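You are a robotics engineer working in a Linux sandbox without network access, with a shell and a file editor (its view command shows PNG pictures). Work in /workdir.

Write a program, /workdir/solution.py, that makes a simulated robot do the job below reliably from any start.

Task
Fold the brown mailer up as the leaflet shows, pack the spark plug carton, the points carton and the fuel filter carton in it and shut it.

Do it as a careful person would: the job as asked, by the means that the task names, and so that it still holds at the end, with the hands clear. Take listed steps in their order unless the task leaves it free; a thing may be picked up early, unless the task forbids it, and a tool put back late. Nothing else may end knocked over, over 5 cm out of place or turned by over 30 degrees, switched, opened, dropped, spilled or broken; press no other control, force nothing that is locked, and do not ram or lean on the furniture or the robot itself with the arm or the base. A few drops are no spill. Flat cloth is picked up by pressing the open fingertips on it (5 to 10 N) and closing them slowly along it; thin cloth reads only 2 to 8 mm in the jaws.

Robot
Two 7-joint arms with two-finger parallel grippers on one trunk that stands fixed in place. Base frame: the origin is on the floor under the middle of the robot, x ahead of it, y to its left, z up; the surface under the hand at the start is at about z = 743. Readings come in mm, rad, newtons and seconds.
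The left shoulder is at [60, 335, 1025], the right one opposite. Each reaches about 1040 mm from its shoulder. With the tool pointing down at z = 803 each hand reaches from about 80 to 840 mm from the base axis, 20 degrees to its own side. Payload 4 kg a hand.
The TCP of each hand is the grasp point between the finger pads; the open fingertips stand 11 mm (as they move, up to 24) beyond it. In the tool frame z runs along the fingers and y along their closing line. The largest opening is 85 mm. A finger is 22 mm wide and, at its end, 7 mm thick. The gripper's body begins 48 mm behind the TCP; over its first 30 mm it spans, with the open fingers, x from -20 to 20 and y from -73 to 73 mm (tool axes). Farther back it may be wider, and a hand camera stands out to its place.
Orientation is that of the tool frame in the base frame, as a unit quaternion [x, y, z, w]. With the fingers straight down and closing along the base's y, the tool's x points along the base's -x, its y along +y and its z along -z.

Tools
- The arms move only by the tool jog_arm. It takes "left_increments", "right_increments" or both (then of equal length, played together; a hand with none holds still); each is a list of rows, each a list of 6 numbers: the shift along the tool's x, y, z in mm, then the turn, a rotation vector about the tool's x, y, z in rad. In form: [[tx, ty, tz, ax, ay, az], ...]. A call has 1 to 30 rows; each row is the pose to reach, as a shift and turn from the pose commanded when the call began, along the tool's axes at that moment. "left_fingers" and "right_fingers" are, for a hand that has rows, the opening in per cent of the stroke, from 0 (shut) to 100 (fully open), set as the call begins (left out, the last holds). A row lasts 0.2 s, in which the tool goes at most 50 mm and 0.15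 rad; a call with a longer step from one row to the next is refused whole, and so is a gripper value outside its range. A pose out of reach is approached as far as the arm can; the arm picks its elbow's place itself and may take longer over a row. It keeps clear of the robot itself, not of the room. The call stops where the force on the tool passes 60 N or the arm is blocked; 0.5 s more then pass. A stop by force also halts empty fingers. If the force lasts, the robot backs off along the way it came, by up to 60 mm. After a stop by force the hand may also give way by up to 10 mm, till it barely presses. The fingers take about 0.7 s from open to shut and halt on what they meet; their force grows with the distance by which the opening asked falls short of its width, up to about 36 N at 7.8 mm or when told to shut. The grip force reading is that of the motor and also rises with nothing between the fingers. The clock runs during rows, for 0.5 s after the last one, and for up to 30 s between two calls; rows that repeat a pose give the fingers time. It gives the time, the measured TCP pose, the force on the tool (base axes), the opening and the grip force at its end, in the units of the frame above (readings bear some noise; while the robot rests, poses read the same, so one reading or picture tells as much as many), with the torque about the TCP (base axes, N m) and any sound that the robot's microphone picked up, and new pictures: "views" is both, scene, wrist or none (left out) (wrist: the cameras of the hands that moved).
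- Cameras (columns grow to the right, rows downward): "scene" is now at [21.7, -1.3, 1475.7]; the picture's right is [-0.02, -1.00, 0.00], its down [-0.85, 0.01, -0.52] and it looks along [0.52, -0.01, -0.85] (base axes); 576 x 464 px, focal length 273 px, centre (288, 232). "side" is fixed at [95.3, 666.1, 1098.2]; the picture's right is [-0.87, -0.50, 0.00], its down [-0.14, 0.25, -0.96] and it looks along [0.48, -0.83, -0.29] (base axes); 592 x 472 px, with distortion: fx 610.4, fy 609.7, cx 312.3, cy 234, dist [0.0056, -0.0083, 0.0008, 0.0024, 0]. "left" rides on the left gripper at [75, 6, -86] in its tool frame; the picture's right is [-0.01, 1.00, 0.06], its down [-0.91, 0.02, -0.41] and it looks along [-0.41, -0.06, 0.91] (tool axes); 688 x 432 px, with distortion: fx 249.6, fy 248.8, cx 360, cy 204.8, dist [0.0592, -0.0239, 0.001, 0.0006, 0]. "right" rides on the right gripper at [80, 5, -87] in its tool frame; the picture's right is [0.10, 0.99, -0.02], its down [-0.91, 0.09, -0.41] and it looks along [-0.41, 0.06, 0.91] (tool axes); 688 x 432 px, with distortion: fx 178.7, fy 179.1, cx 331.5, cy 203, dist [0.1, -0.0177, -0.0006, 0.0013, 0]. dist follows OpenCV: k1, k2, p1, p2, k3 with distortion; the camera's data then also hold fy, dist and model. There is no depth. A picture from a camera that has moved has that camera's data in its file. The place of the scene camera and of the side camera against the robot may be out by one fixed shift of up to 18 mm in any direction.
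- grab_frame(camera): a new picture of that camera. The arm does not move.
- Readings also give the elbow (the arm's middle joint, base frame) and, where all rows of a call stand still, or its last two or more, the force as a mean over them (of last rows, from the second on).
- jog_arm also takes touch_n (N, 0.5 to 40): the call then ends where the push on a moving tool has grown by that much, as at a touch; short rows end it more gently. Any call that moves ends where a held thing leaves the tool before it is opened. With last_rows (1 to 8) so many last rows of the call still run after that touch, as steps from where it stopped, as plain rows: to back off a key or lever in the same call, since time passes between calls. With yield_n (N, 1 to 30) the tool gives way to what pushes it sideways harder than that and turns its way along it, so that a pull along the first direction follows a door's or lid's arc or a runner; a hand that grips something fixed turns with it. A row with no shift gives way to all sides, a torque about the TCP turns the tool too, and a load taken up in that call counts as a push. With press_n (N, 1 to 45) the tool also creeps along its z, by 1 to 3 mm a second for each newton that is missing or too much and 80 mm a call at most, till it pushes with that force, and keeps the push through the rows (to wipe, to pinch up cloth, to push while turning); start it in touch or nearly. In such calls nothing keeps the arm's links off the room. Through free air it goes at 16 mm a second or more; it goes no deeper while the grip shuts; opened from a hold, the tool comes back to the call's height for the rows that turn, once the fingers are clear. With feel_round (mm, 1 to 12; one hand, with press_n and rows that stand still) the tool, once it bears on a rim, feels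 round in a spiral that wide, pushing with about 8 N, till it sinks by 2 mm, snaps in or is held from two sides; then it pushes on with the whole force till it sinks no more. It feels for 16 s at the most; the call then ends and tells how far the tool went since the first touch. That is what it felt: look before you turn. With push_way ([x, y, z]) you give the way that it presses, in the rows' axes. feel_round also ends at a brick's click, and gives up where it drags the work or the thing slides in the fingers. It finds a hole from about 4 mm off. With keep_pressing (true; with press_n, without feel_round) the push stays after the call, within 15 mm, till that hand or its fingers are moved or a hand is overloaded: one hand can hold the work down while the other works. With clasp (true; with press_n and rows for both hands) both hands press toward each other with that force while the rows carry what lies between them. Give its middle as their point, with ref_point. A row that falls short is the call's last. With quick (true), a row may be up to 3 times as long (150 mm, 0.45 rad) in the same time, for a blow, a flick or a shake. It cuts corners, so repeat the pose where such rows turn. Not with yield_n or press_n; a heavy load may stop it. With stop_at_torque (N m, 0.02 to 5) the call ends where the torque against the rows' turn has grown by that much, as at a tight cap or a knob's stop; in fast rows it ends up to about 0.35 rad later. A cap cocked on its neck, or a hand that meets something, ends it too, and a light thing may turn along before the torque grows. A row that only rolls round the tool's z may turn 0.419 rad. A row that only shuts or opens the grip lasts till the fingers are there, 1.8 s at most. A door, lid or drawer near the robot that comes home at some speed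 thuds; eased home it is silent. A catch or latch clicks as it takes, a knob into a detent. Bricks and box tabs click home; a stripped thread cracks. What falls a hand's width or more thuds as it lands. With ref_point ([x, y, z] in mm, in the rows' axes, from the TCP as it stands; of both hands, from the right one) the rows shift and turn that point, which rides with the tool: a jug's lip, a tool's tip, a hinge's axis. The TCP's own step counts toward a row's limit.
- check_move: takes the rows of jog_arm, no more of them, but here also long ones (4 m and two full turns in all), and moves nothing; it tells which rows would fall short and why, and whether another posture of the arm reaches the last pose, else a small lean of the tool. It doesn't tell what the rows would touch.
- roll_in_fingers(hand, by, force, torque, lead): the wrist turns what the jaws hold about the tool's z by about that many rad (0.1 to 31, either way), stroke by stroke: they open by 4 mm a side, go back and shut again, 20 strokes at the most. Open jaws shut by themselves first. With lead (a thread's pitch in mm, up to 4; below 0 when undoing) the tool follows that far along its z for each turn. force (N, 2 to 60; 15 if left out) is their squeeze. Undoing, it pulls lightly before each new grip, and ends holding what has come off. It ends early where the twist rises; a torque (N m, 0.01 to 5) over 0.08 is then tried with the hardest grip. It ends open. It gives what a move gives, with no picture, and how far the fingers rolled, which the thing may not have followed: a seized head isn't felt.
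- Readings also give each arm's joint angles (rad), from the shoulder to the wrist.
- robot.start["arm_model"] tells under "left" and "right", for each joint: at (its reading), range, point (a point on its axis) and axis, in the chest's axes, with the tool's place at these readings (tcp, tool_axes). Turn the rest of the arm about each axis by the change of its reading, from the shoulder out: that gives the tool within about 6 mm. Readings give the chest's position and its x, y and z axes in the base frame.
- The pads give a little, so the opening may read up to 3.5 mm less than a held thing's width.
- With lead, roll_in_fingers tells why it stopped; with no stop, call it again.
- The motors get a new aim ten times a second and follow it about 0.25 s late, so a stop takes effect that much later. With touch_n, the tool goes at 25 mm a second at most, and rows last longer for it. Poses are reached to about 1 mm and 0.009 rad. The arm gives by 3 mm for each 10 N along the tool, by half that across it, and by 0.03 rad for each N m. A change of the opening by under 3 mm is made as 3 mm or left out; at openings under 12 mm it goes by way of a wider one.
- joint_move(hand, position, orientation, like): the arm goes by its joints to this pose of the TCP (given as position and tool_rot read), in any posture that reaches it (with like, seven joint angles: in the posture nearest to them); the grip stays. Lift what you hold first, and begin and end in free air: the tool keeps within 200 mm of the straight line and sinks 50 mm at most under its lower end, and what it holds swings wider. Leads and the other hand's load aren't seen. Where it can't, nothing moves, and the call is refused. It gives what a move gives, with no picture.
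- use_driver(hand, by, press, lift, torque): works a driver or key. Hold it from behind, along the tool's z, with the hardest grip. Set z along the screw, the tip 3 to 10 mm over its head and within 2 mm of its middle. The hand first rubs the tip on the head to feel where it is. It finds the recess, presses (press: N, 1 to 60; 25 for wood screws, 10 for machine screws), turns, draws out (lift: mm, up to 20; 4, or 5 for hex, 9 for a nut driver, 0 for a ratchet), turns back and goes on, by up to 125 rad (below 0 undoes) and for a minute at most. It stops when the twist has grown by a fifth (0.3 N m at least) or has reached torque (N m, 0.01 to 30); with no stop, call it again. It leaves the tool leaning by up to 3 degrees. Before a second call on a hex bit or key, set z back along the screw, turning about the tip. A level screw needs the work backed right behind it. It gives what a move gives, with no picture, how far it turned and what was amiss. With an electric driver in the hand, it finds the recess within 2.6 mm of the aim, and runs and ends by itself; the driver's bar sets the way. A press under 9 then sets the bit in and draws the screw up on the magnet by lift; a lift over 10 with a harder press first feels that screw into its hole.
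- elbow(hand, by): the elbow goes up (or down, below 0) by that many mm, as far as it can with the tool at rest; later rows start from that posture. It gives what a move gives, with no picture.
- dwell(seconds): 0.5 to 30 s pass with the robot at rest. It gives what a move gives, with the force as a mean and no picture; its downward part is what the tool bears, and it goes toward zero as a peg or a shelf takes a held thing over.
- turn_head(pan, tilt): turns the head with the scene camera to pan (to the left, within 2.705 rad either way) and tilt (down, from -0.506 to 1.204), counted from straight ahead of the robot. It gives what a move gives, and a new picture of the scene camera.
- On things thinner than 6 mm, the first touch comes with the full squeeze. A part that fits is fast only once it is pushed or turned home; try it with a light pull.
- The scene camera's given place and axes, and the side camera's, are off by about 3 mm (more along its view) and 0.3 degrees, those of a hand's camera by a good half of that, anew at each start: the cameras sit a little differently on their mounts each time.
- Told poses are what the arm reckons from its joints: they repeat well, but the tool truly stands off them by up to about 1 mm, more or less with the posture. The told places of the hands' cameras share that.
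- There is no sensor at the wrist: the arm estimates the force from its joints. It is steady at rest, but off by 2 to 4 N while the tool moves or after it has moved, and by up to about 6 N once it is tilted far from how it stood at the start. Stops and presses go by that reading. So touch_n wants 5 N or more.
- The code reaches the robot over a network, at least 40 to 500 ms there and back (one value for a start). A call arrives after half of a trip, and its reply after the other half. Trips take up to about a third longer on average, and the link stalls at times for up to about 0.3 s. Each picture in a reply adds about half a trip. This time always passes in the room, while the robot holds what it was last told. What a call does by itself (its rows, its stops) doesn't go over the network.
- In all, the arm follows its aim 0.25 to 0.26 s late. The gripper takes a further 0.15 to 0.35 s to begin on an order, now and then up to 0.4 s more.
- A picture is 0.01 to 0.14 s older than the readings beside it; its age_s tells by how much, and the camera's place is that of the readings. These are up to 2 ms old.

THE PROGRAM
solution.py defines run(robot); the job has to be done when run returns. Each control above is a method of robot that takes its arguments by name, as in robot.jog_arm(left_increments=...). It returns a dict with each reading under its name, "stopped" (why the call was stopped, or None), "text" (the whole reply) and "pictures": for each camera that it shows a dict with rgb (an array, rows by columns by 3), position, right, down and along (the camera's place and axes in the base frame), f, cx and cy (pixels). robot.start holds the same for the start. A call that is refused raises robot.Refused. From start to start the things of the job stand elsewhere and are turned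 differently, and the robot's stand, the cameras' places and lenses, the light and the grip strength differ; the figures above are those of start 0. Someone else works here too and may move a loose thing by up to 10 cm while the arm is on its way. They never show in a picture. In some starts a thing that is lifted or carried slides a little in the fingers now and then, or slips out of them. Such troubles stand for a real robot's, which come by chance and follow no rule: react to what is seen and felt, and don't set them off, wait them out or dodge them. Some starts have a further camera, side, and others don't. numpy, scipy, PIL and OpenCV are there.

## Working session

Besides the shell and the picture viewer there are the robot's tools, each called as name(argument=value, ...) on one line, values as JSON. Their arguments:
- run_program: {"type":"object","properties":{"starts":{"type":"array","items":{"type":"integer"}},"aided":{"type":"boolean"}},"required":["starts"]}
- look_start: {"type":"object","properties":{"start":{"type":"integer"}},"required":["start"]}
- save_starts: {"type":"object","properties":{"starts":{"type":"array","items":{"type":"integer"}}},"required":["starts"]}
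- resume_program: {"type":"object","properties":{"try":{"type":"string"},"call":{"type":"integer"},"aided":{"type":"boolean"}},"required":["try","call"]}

Start 0 reads:
t: 0.0
left_position: [520.5, 156.3, 1004.9]
left_tool_rot: [0.0, 1.0, 0.0, 0.0]
left_force: [0.0, 0.0, 0.0]
left_torque: [0.0, 0.0, 0.0]
left_finger_gap: 85.3
left_grasp_force: 0.1
left_joint angles: [-0.075, 0.576, -0.749, 1.361, 0.389, 1.353, 2.466]
left_elbow: [284.9, 354.1, 1380.1]
right_position: [451.3, -302.9, 1040.8]
right_tool_rot: [0.001, 1.0, 0.0, 0.0]
right_force: [0.0, 0.0, 0.0]
right_torque: [0.0, 0.0, 0.0]
right_finger_gap: 85.3
right_grasp_force: 0.1
right_joint angles: [-0.689, 0.389, -1.066, 1.607, 0.346, 1.351, 2.717]
right_elbow: [172.9, -435.0, 1416.1]
chest position: [0.1, 0.0, 1025.0]
chest axes: [[1.0, -0.0005, 0.0], [0.0005, 1.0, 0.0], [0.0, 0.0, 1.0]]
head pan, tilt: [-0.017, 1.021]
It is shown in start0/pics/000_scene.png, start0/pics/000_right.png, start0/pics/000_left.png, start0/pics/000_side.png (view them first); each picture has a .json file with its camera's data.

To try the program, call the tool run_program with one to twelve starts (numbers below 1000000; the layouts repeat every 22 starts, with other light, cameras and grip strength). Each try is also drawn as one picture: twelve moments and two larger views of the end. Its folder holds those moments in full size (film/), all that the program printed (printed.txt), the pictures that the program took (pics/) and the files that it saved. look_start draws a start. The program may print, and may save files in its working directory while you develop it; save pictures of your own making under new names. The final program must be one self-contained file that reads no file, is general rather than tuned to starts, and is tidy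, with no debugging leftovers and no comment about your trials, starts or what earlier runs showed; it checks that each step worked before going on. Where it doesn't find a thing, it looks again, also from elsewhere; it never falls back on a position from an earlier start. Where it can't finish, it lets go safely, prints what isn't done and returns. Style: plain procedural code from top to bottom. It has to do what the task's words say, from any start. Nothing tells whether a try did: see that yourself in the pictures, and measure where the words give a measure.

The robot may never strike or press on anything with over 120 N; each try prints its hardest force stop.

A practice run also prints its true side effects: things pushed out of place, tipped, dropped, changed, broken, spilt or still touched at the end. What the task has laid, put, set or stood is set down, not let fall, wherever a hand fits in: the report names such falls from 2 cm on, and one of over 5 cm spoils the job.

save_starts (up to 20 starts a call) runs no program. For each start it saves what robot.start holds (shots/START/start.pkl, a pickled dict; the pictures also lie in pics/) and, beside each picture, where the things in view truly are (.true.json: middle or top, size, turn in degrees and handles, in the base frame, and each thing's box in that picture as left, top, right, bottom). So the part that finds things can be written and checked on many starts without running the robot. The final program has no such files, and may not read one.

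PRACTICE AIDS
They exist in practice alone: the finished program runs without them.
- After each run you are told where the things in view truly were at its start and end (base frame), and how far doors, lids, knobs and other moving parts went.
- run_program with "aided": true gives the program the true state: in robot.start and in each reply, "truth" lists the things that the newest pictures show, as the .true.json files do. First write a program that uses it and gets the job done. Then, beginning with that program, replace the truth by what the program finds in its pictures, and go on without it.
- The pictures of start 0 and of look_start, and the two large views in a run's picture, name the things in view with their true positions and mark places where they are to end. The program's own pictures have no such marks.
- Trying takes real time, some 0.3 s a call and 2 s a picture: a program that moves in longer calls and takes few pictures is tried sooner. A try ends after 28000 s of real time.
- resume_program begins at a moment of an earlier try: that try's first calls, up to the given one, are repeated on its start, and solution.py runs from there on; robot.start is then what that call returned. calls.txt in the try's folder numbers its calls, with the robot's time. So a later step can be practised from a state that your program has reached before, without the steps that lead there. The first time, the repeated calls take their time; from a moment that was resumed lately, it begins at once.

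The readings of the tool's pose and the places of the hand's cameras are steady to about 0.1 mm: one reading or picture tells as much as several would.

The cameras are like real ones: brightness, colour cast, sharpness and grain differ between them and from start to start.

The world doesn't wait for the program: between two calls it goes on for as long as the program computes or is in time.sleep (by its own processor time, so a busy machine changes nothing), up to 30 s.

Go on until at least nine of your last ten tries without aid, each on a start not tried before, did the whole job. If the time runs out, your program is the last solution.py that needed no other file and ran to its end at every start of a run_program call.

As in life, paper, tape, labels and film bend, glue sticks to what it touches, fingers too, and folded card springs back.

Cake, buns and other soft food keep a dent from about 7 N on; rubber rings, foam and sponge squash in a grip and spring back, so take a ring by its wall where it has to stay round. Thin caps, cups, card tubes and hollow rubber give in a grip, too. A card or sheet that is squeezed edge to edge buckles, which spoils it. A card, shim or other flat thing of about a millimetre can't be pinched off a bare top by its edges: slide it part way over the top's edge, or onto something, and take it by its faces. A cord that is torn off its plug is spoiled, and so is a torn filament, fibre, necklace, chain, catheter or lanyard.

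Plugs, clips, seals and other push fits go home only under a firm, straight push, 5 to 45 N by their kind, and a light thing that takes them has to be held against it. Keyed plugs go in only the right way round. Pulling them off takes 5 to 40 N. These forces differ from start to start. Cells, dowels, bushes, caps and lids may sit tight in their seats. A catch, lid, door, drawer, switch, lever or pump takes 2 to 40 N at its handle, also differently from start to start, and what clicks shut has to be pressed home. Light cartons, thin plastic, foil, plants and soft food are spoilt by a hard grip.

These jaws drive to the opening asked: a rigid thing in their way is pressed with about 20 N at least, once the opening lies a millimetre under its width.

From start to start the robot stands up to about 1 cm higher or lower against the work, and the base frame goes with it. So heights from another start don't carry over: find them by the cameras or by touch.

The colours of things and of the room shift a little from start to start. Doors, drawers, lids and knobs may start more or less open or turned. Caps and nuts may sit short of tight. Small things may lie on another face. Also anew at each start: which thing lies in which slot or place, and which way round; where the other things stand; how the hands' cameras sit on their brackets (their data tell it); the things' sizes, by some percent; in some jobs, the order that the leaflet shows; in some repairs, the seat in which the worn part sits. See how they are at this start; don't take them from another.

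```bash
cd /workdir && ls -laR . | head -50 && cat start0/pics/*.json; nproc; free -g; python3 -c "import cv2, scipy, numpy; print(cv2.__version__, scipy.__version__, numpy.__version__)"
```

```text
.:
total 16
drwxr-xr-x  4 agent agent 4096 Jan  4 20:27 .
drwxr-xr-x 22 root  root  4096 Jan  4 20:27 ..
drwxr-xr-x  2 agent agent 4096 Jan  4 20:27 pics
drwxr-xr-x  3 agent agent 4096 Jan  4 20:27 start0

./pics:
total 8
drwxr-xr-x 2 agent agent 4096 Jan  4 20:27 .
drwxr-xr-x 4 agent agent 4096 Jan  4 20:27 ..

./start0:
total 12
drwxr-xr-x 3 agent agent 4096 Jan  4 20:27 .
drwxr-xr-x 4 agent agent 4096 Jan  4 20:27 ..
drwxr-xr-x 2 agent agent 4096 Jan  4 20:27 pics

./start0/pics:
total 1492
drwxr-xr-x 2 agent agent   4096 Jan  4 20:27 .
drwxr-xr-x 3 agent agent   4096 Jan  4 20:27 ..
-rw-r--r-- 1 agent agent    274 Jan  1  1970 000_left.json
-rw-r--r-- 1 agent agent 353973 Jan  1  1970 000_left.png
-rw-r--r-- 1 agent agent    273 Jan  1  1970 000_right.json
-rw-r--r-- 1 agent agent 360508 Jan  1  1970 000_right.png
-rw-r--r-- 1 agent agent    193 Jan  1  1970 000_scene.json
-rw-r--r-- 1 agent agent 385029 Jan  1  1970 000_scene.png
-rw-r--r-- 1 agent agent    273 Jan  1  1970 000_side.json
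-rw-r--r-- 1 agent agent 390702 Jan  1  1970 000_side.png
{"position": [444.7, 162.3, 1090.4], "right": [0.0116, 0.9979, -0.0633], "down": [0.9107, 0.0156, 0.4128], "along": [0.4129, -0.0625, -0.9087], "f": 249.6, "cx": 360.0, "cy": 204.8, "fy": 248.8, "dist": [0.0592, -0.0239, 0.001, 0.0006, 0], "model": "radial", "age_s": 0.044}{"position": [371.0, -297.1, 1126.3], "right": [-0.1029, 0.9945, 0.0219], "down": [0.9068, 0.0847, 0.4129], "along": [0.4087, 0.0623, -0.9105], "f": 178.7, "cx": 331.5, "cy": 203.0, "fy": 179.1, "dist": [0.1, -0.0177, -0.0006, 0.0013, 0], "model": "radial", "age_s": 0.036}{"position": [21.7, -1.3, 1475.7], "right": [-0.0173, -0.9999, 0.0], "down": [-0.8528, 0.0147, -0.5221], "along": [0.522, -0.009, -0.8529], "f": 273.0, "cx": 288.0, "cy": 232.0, "age_s": 0.033}{"position": [95.3, 666.1, 1098.2], "right": [-0.8651, -0.5015, 0.0], "down": [-0.145, 0.2501, -0.9573], "along": [0.4801, -0.8282, -0.2891], "f": 610.4, "cx": 312.3, "cy": 234.0, "fy": 609.7, "dist": [0.0056, -0.0083, 0.0008, 0.0024, 0], "model": "radial", "age_s": 0.048}2
               total        used        free      shared  buff/cache   available
Mem:               3           0           3           0           0           3
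Swap:              0           0           0
4.12.0 1.16.1 2.3.5
```

View /workdir/start0/pics/000_scene.png

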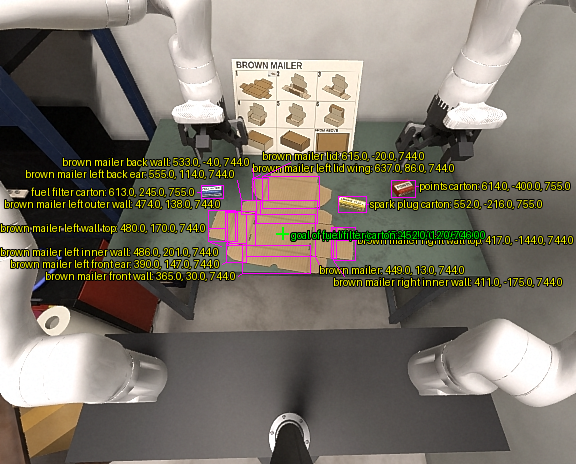

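View /workdir/start0/pics/000_right.png

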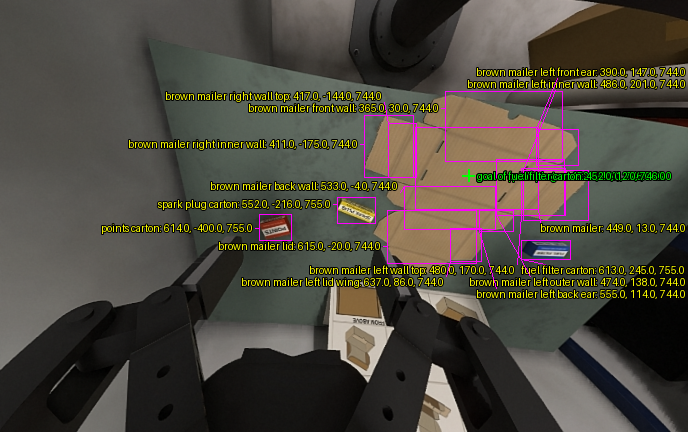

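View /workdir/start0/pics/000_left.png

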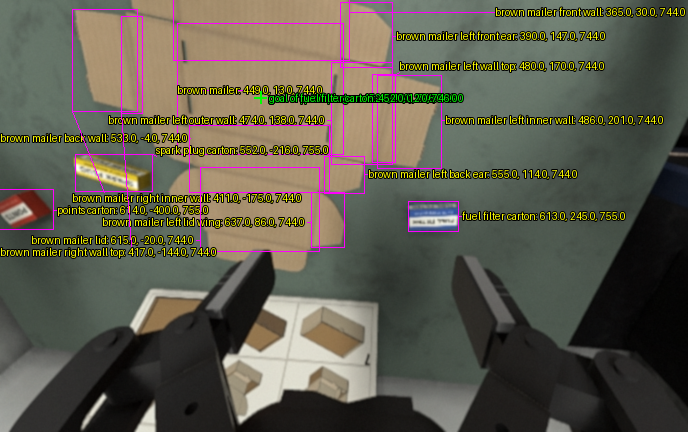

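View /workdir/start0/pics/000_side.png

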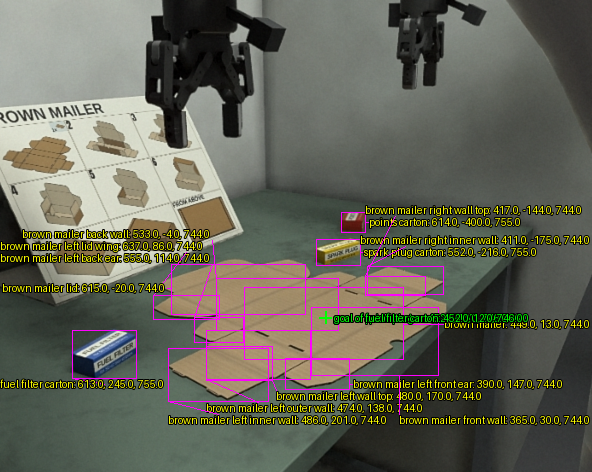

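save_starts(starts=[0,1,2,3,4,5,6,7,8,9,10,11,12,13,14,15,16,17,18,19])

```text
shots/0: start.pkl, pics/000_scene.true.json, pics/000_right.true.json, pics/000_left.true.json, pics/000_side.true.json
shots/1: start.pkl, pics/000_scene.true.json, pics/000_right.true.json, pics/000_left.true.json, pics/000_side.true.json
shots/2: start.pkl, pics/000_scene.true.json, pics/000_right.true.json, pics/000_left.true.json, pics/000_side.true.json
shots/3: start.pkl, pics/000_scene.true.json, pics/000_right.true.json, pics/000_left.true.json, pics/000_side.true.json
shots/4: start.pkl, pics/000_scene.true.json, pics/000_right.true.json, pics/000_left.true.json, pics/000_side.true.json
shots/5: start.pkl, pics/000_scene.true.json, pics/000_right.true.json, pics/000_left.true.json, pics/000_side.true.json
shots/6: start.pkl, pics/000_scene.true.json, pics/000_right.true.json, pics/000_left.true.json, pics/000_side.true.json
shots/7: start.pkl, pics/000_scene.true.json, pics/000_right.true.json, pics/000_left.true.json, pics/000_side.true.json
shots/8: start.pkl, pics/000_scene.true.json, pics/000_right.true.json, pics/000_left.true.json, pics/000_side.true.json
shots/9: start.pkl, pics/000_scene.true.json, pics/000_right.true.json, pics/000_left.true.json, pics/000_side.true.json
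shots/10: start.pkl, pics/000_scene.true.json, pics/000_right.true.json, pics/000_left.true.json, pics/000_side.true.json
shots/11: start.pkl, pics/000_scene.true.json, pics/000_right.true.json, pics/000_left.true.json, pics/000_side.true.json
shots/12: start.pkl, pics/000_scene.true.json, pics/000_right.true.json, pics/000_left.true.json, pics/000_side.true.json
shots/13: start.pkl, pics/000_scene.true.json, pics/000_right.true.json, pics/000_left.true.json, pics/000_side.true.json
shots/14: start.pkl, pics/000_scene.true.json, pics/000_right.true.json, pics/000_left.true.json, pics/000_side.true.json
shots/15: start.pkl, pics/000_scene.true.json, pics/000_right.true.json, pics/000_left.true.json, pics/000_side.true.json
shots/16: start.pkl, pics/000_scene.true.json, pics/000_right.true.json, pics/000_left.true.json, pics/000_side.true.json
shots/17: start.pkl, pics/000_scene.true.json, pics/000_right.true.json, pics/000_left.true.json, pics/000_side.true.json
shots/18: start.pkl, pics/000_scene.true.json, pics/000_right.true.json, pics/000_left.true.json, pics/000_side.true.json
shots/19: start.pkl, pics/000_scene.true.json, pics/000_right.true.json, pics/000_left.true.json, pics/000_side.true.json
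```

```bash
cd /workdir && ls -R shots/0 && cat shots/0/pics/000_scene.true.json; echo; python3 -c "
import pickle
d=pickle.load(open('shots/0/start.pkl','rb'))
for k,v in d.items():
    if k!='pictures': print(k,':',v)
for k,v in d['pictures'].items():
    print(k,{a:(b if a!='rgb' else b.shape) for a,b in v.items()})
"
```

```text
shots/0:
pics
start.pkl

shots/0/pics:
000_left.json
000_left.png
000_left.true.json
000_right.json
000_right.png
000_right.true.json
000_scene.json
000_scene.png
000_scene.true.json
000_side.json
000_side.png
000_side.true.json
{"time_s": 0.0, "things": [{"name": "brown mailer", "centre": [449.0, 13.0, 744.0], "size": [196.0, 113.0, 3.0], "yaw": -101.0, "tilt": 0, "foot_top_z": [743.0, 746.0], "box": [246, 214, 315, 256]}, {"name": "spark plug carton", "centre": [552.0, -216.0, 755.0], "size": [84.0, 24.0, 24.0], "yaw": -108.0, "tilt": 0, "foot_top_z": [743.0, 767.0], "box": [338, 196, 366, 212]}, {"name": "brown mailer inside", "top": [452.0, 12.0, 746.0], "size": [152.0, 86.0], "yaw": -101.0}, {"name": "points carton", "centre": [614.0, -400.0, 755.0], "size": [59.0, 43.0, 24.0], "yaw": -70.0, "tilt": 0, "foot_top_z": [743.0, 766.0], "box": [391, 180, 415, 197]}, {"name": "fuel filter carton", "centre": [613.0, 245.0, 755.0], "size": [67.0, 33.0, 24.0], "yaw": -86.0, "tilt": 0, "foot_top_z": [743.0, 767.0], "box": [201, 185, 223, 198]}, {"name": "brown mailer left wall top", "centre": [480.0, 170.0, 744.0], "moves": "turns", "axis": [0.98, -0.2, 0.0], "pivot": [479.0, 166.0, 744.0], "now": 0.0, "shut_open": [90.0, 0.0], "box": [225, 212, 237, 241]}, {"name": "brown mailer left outer wall", "centre": [474.0, 138.0, 744.0], "moves": "turns", "axis": [0.98, -0.2, 0.0], "pivot": [468.0, 109.0, 744.0], "now": -0.0, "shut_open": [90.0, 0.0], "box":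 [227, 211, 255, 245]}, {"name": "brown mailer left back ear", "centre": [555.0, 114.0, 744.0], "handles": [[555.0, 134.0, 744.0]], "moves": "turns", "axis": [0.98, -0.2, 0.0], "pivot": [552.0, 89.0, 744.0], "now": 0.0, "shut_open": [90.0, 0.0], "box": [241, 200, 260, 214]}, {"name": "brown mailer left inner wall", "centre": [486.0, 201.0, 744.0], "handles": [[490.0, 221.0, 744.0]], "moves": "turns", "axis": [0.98, -0.2, 0.0], "pivot": [481.0, 173.0, 744.0], "now": 0.0, "shut_open": [90.0, 0.0], "box": [208, 210, 235, 241]}, {"name": "brown mailer left front ear", "centre": [390.0, 147.0, 744.0], "handles": [[397.0, 166.0, 744.0]], "moves": "turns", "axis": [0.98, -0.2, 0.0], "pivot": [383.0, 123.0, 744.0], "now": -0.0, "shut_open": [90.0, 0.0], "box": [226, 243, 246, 262]}, {"name": "brown mailer left lid wing", "centre": [637.0, 86.0, 744.0], "handles": [[652.0, 103.0, 744.0]], "moves": "turns", "axis": [0.98, -0.2, 0.0], "pivot": [630.0, 65.0, 744.0], "now": 0.0, "shut_open": [90.0, 0.0], "box": [252, 178, 268, 200]}, {"name": "brown mailer back wall", "centre": [533.0, -4.0, 744.0], "moves": "turns", "axis": [-0.2, -0.98, 0.0], "pivot": [504.0, 2.0, 744.0], "now": -0.0, "shut_open": [90.0, 0.0], "box": [256, 200, 317, 223]}, {"name": "brown mailer right inner wall", "centre": [411.0, -175.0, 744.0], "handles": [[407.0, -195.0, 744.0]], "moves": "turns", "axis": [-0.98, 0.2, 0.0], "pivot": [417.0, -147.0, 744.0], "now": 0.0, "shut_open": [90.0, 0.0], "box": [333, 227, 355, 260]}, {"name": "brown mailer lid", "centre": [615.0, -20.0, 744.0], "moves": "turns", "axis": [-0.2, -0.98, 0.0], "pivot": [561.0, -9.0, 744.0], "now": -0.0, "shut_open": [90.0, 0.0], "box": [262, 176, 319, 208]}, {"name": "brown mailer front wall", "centre": [365.0, 30.0, 744.0], "moves": "turns",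 "axis": [0.2, 0.98, 0.0], "pivot": [393.0, 24.0, 744.0], "now": 0.0, "shut_open": [90.0, 0.0], "box": [242, 245, 310, 273]}, {"name": "brown mailer right wall top", "centre": [417.0, -144.0, 744.0], "moves": "turns", "axis": [-0.98, 0.2, 0.0], "pivot": [418.0, -140.0, 744.0], "now": 0.0, "shut_open": [90.0, 0.0], "box": [331, 227, 336, 258]}]}
stopped : None
text : t: 0.0
left_position: [520.5, 156.3, 1004.9]
left_tool_rot: [0.0, 1.0, 0.0, 0.0]
left_force: [0.0, 0.0, 0.0]
left_torque: [0.0, 0.0, 0.0]
left_finger_gap: 85.3
left_grasp_force: 0.1
left_joint angles: [-0.075, 0.576, -0.749, 1.361, 0.389, 1.353, 2.466]
left_elbow: [284.9, 354.1, 1380.1]
right_position: [451.3, -302.9, 1040.8]
right_tool_rot: [0.001, 1.0, 0.0, 0.0]
right_force: [0.0, 0.0, 0.0]
right_torque: [0.0, 0.0, 0.0]
right_finger_gap: 85.3
right_grasp_force: 0.1
right_joint angles: [-0.689, 0.389, -1.066, 1.607, 0.346, 1.351, 2.717]
right_elbow: [172.9, -435.0, 1416.1]
chest position: [0.1, 0.0, 1025.0]
chest axes: [[1.0, -0.0005, 0.0], [0.0005, 1.0, 0.0], [0.0, 0.0, 1.0]]
head pan, tilt: [-0.017, 1.021]
t : 0.0
left_position : [520.5, 156.3, 1004.9]
left_tool_rot : [0.0, 1.0, 0.0, 0.0]
left_force : [0.0, 0.0, 0.0]
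left_torque : [0.0, 0.0, 0.0]
left_finger_gap : 85.3
left_grasp_force : 0.1
left_joint angles : [-0.075, 0.576, -0.749, 1.361, 0.389, 1.353, 2.466]
left_elbow : [284.9, 354.1, 1380.1]
right_position : [451.3, -302.9, 1040.8]
right_tool_rot : [0.001, 1.0, 0.0, 0.0]
right_force : [0.0, 0.0, 0.0]
right_torque : [0.0, 0.0, 0.0]
right_finger_gap : 85.3
right_grasp_force : 0.1
right_joint angles : [-0.689, 0.389, -1.066, 1.607, 0.346, 1.351, 2.717]
right_elbow : [172.9, -435.0, 1416.1]
chest position : [0.1, 0.0, 1025.0]
chest axes : [[1.0, -0.0005, 0.0], [0.0005, 1.0, 0.0], [0.0, 0.0, 1.0]]
head pan, tilt : [-0.017, 1.021]
arm_model : {'left': {'at': [-0.07487, 0.57631, -0.74927, 1.36171, 0.39008, 1.35228, 2.4658], 'range': [[-3.05433, 3.05433], [-2.19911, 2.19911], [-3.05433, 3.05433], [0.03491, 2.53073], [-3.05433, 3.05433], [-2.04204, 2.04204], [-3.05433, 3.05433]], 'point': [[60.0, 330.0, -128.4], [59.6, 335.4, 0.0], [173.4, 350.3, 176.4], [284.5, 354.0, 355.2], [439.9, 221.7, 312.5], [520.5, 156.8, 289.6], [520.4, 156.7, 122.1]], 'axis': [[0.0, 0.0, -1.0], [-0.0749, 0.9972, 0.0], [0.5433, 0.0408, 0.8385], [0.5146, 0.7729, -0.3711], [0.7616, -0.6109, -0.2163], [0.6258, 0.78, 0.0001], [0.0004, -0.0002, -1.0]], 'slides': [False, False, False, False, False, False, False], 'tcp': [520.5, 156.7, -19.9], 'tool_axes': [[-1.0, 0.0003, -0.0004], [0.0003, 1.0, -0.0002], [0.0004, -0.0002, -1.0]]}, 'right': {'at': [-0.68906, 0.38851, -1.06692, 1.60745, 0.34627, 1.35158, 2.71818], 'range': [[-3.05433, 3.05433], [-2.19911, 2.19911], [-3.05433, 3.05433], [0.03491, 2.53073], [-3.05433, 3.05433], [-2.04204, 2.04204], [-3.05433, 3.05433]], 'point': [[60.0, -330.0, -128.4], [56.6, -334.1, 0.0], [114.0, -389.7, 194.7], [173.5, -434.7, 391.5], [357.1, -345.6, 348.5], [451.3, -303.1, 325.5], [451.3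, -302.8, 158.1]], 'axis': [[0.0, 0.0, 1.0], [0.6358, 0.7719, 0.0], [-0.2924, 0.2408, -0.9255], [-0.3186, 0.888, 0.3317], [-0.8904, -0.4004, 0.2167], [-0.41, 0.9121, 0.0004], [-0.0005, -0.0007, 1.0]], 'slides': [False, False, False, False, False, False, False], 'tcp': [451.4, -302.7, 16.0], 'tool_axes': [[-1.0, 0.001, -0.0005], [0.001, 1.0, 0.0007], [0.0005, 0.0007, -1.0]]}}
scene {'position': array([ 2.1700e+01, -1.3000e+00,  1.4757e+03]), 'right': array([-0.0173, -0.9999,  0.    ]), 'down': array([-0.8528,  0.0147, -0.5221]), 'along': array([ 0.522 , -0.009 , -0.8529]), 'f': 273.0, 'cx': 288.0, 'cy': 232.0, 'age_s': 0.033, 'rgb': (464, 576, 3)}
right {'position': array([ 371. , -297.1, 1126.3]), 'right': array([-0.1029,  0.9945,  0.0219]), 'down': array([0.9068, 0.0847, 0.4129]), 'along': array([ 0.4087,  0.0623, -0.9105]), 'f': 178.7, 'cx': 331.5, 'cy': 203.0, 'fy': 179.1, 'dist': array([ 0.1   , -0.0177, -0.0006,  0.0013,  0.    ]), 'model': 'radial', 'age_s': 0.036, 'rgb': (432, 688, 3)}
left {'position': array([ 444.7,  162.3, 1090.4]), 'right': array([ 0.0116,  0.9979, -0.0633]), 'down': array([0.9107, 0.0156, 0.4128]), 'along': array([ 0.4129, -0.0625, -0.9087]), 'f': 249.6, 'cx': 360.0, 'cy': 204.8, 'fy': 248.8, 'dist': array([ 0.0592, -0.0239,  0.001 ,  0.0006,  0.    ]), 'model': 'radial', 'age_s': 0.044, 'rgb': (432, 688, 3)}
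side {'position': array([  95.3,  666.1, 1098.2]), 'right': array([-0.8651, -0.5015,  0.    ]), 'down': array([-0.145 ,  0.2501, -0.9573]), 'along': array([ 0.4801, -0.8282, -0.2891]), 'f': 610.4, 'cx': 312.3, 'cy': 234.0, 'fy': 609.7, 'dist': array([ 0.0056, -0.0083,  0.0008,  0.0024,  0.    ]), 'model': 'radial', 'age_s': 0.048, 'rgb': (472, 592, 3)}
```

save_starts(starts=[20,21,22,23,24,25,26,27,28,29,30,31,32,33,34,35,36,37,38,39])

```text
shots/20: start.pkl, pics/000_scene.true.json, pics/000_right.true.json, pics/000_left.true.json, pics/000_side.true.json
shots/21: start.pkl, pics/000_scene.true.json, pics/000_right.true.json, pics/000_left.true.json, pics/000_side.true.json
shots/22: start.pkl, pics/000_scene.true.json, pics/000_right.true.json, pics/000_left.true.json, pics/000_side.true.json
shots/23: start.pkl, pics/000_scene.true.json, pics/000_right.true.json, pics/000_left.true.json, pics/000_side.true.json
shots/24: start.pkl, pics/000_scene.true.json, pics/000_right.true.json, pics/000_left.true.json, pics/000_side.true.json
shots/25: start.pkl, pics/000_scene.true.json, pics/000_right.true.json, pics/000_left.true.json, pics/000_side.true.json
shots/26: start.pkl, pics/000_scene.true.json, pics/000_right.true.json, pics/000_left.true.json, pics/000_side.true.json
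shots/27: start.pkl, pics/000_scene.true.json, pics/000_right.true.json, pics/000_left.true.json, pics/000_side.true.json
shots/28: start.pkl, pics/000_scene.true.json, pics/000_right.true.json, pics/000_left.true.json, pics/000_side.true.json
shots/29: start.pkl, pics/000_scene.true.json, pics/000_right.true.json, pics/000_left.true.json, pics/000_side.true.json
shots/30: start.pkl, pics/000_scene.true.json, pics/000_right.true.json, pics/000_left.true.json, pics/000_side.true.json
shots/31: start.pkl, pics/000_scene.true.json, pics/000_right.true.json, pics/000_left.true.json, pics/000_side.true.json
shots/32: start.pkl, pics/000_scene.true.json, pics/000_right.true.json, pics/000_left.true.json, pics/000_side.true.json
shots/33: start.pkl, pics/000_scene.true.json, pics/000_right.true.json, pics/000_left.true.json, pics/000_side.true.json
shots/34: start.pkl, pics/000_scene.true.json, pics/000_right.true.json, pics/000_left.true.json, pics/000_side.true.json
shots/35: start.pkl, pics/000_scene.true.json, pics/000_right.true.json, pics/000_left.true.json, pics/000_side.true.json
shots/36: start.pkl, pics/000_scene.true.json, pics/000_right.true.json, pics/000_left.true.json, pics/000_side.true.json
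shots/37: start.pkl, pics/000_scene.true.json, pics/000_right.true.json, pics/000_left.true.json, pics/000_side.true.json
shots/38: start.pkl, pics/000_scene.true.json, pics/000_right.true.json, pics/000_left.true.json, pics/000_side.true.json
shots/39: start.pkl, pics/000_scene.true.json, pics/000_right.true.json, pics/000_left.true.json, pics/000_side.true.json
```

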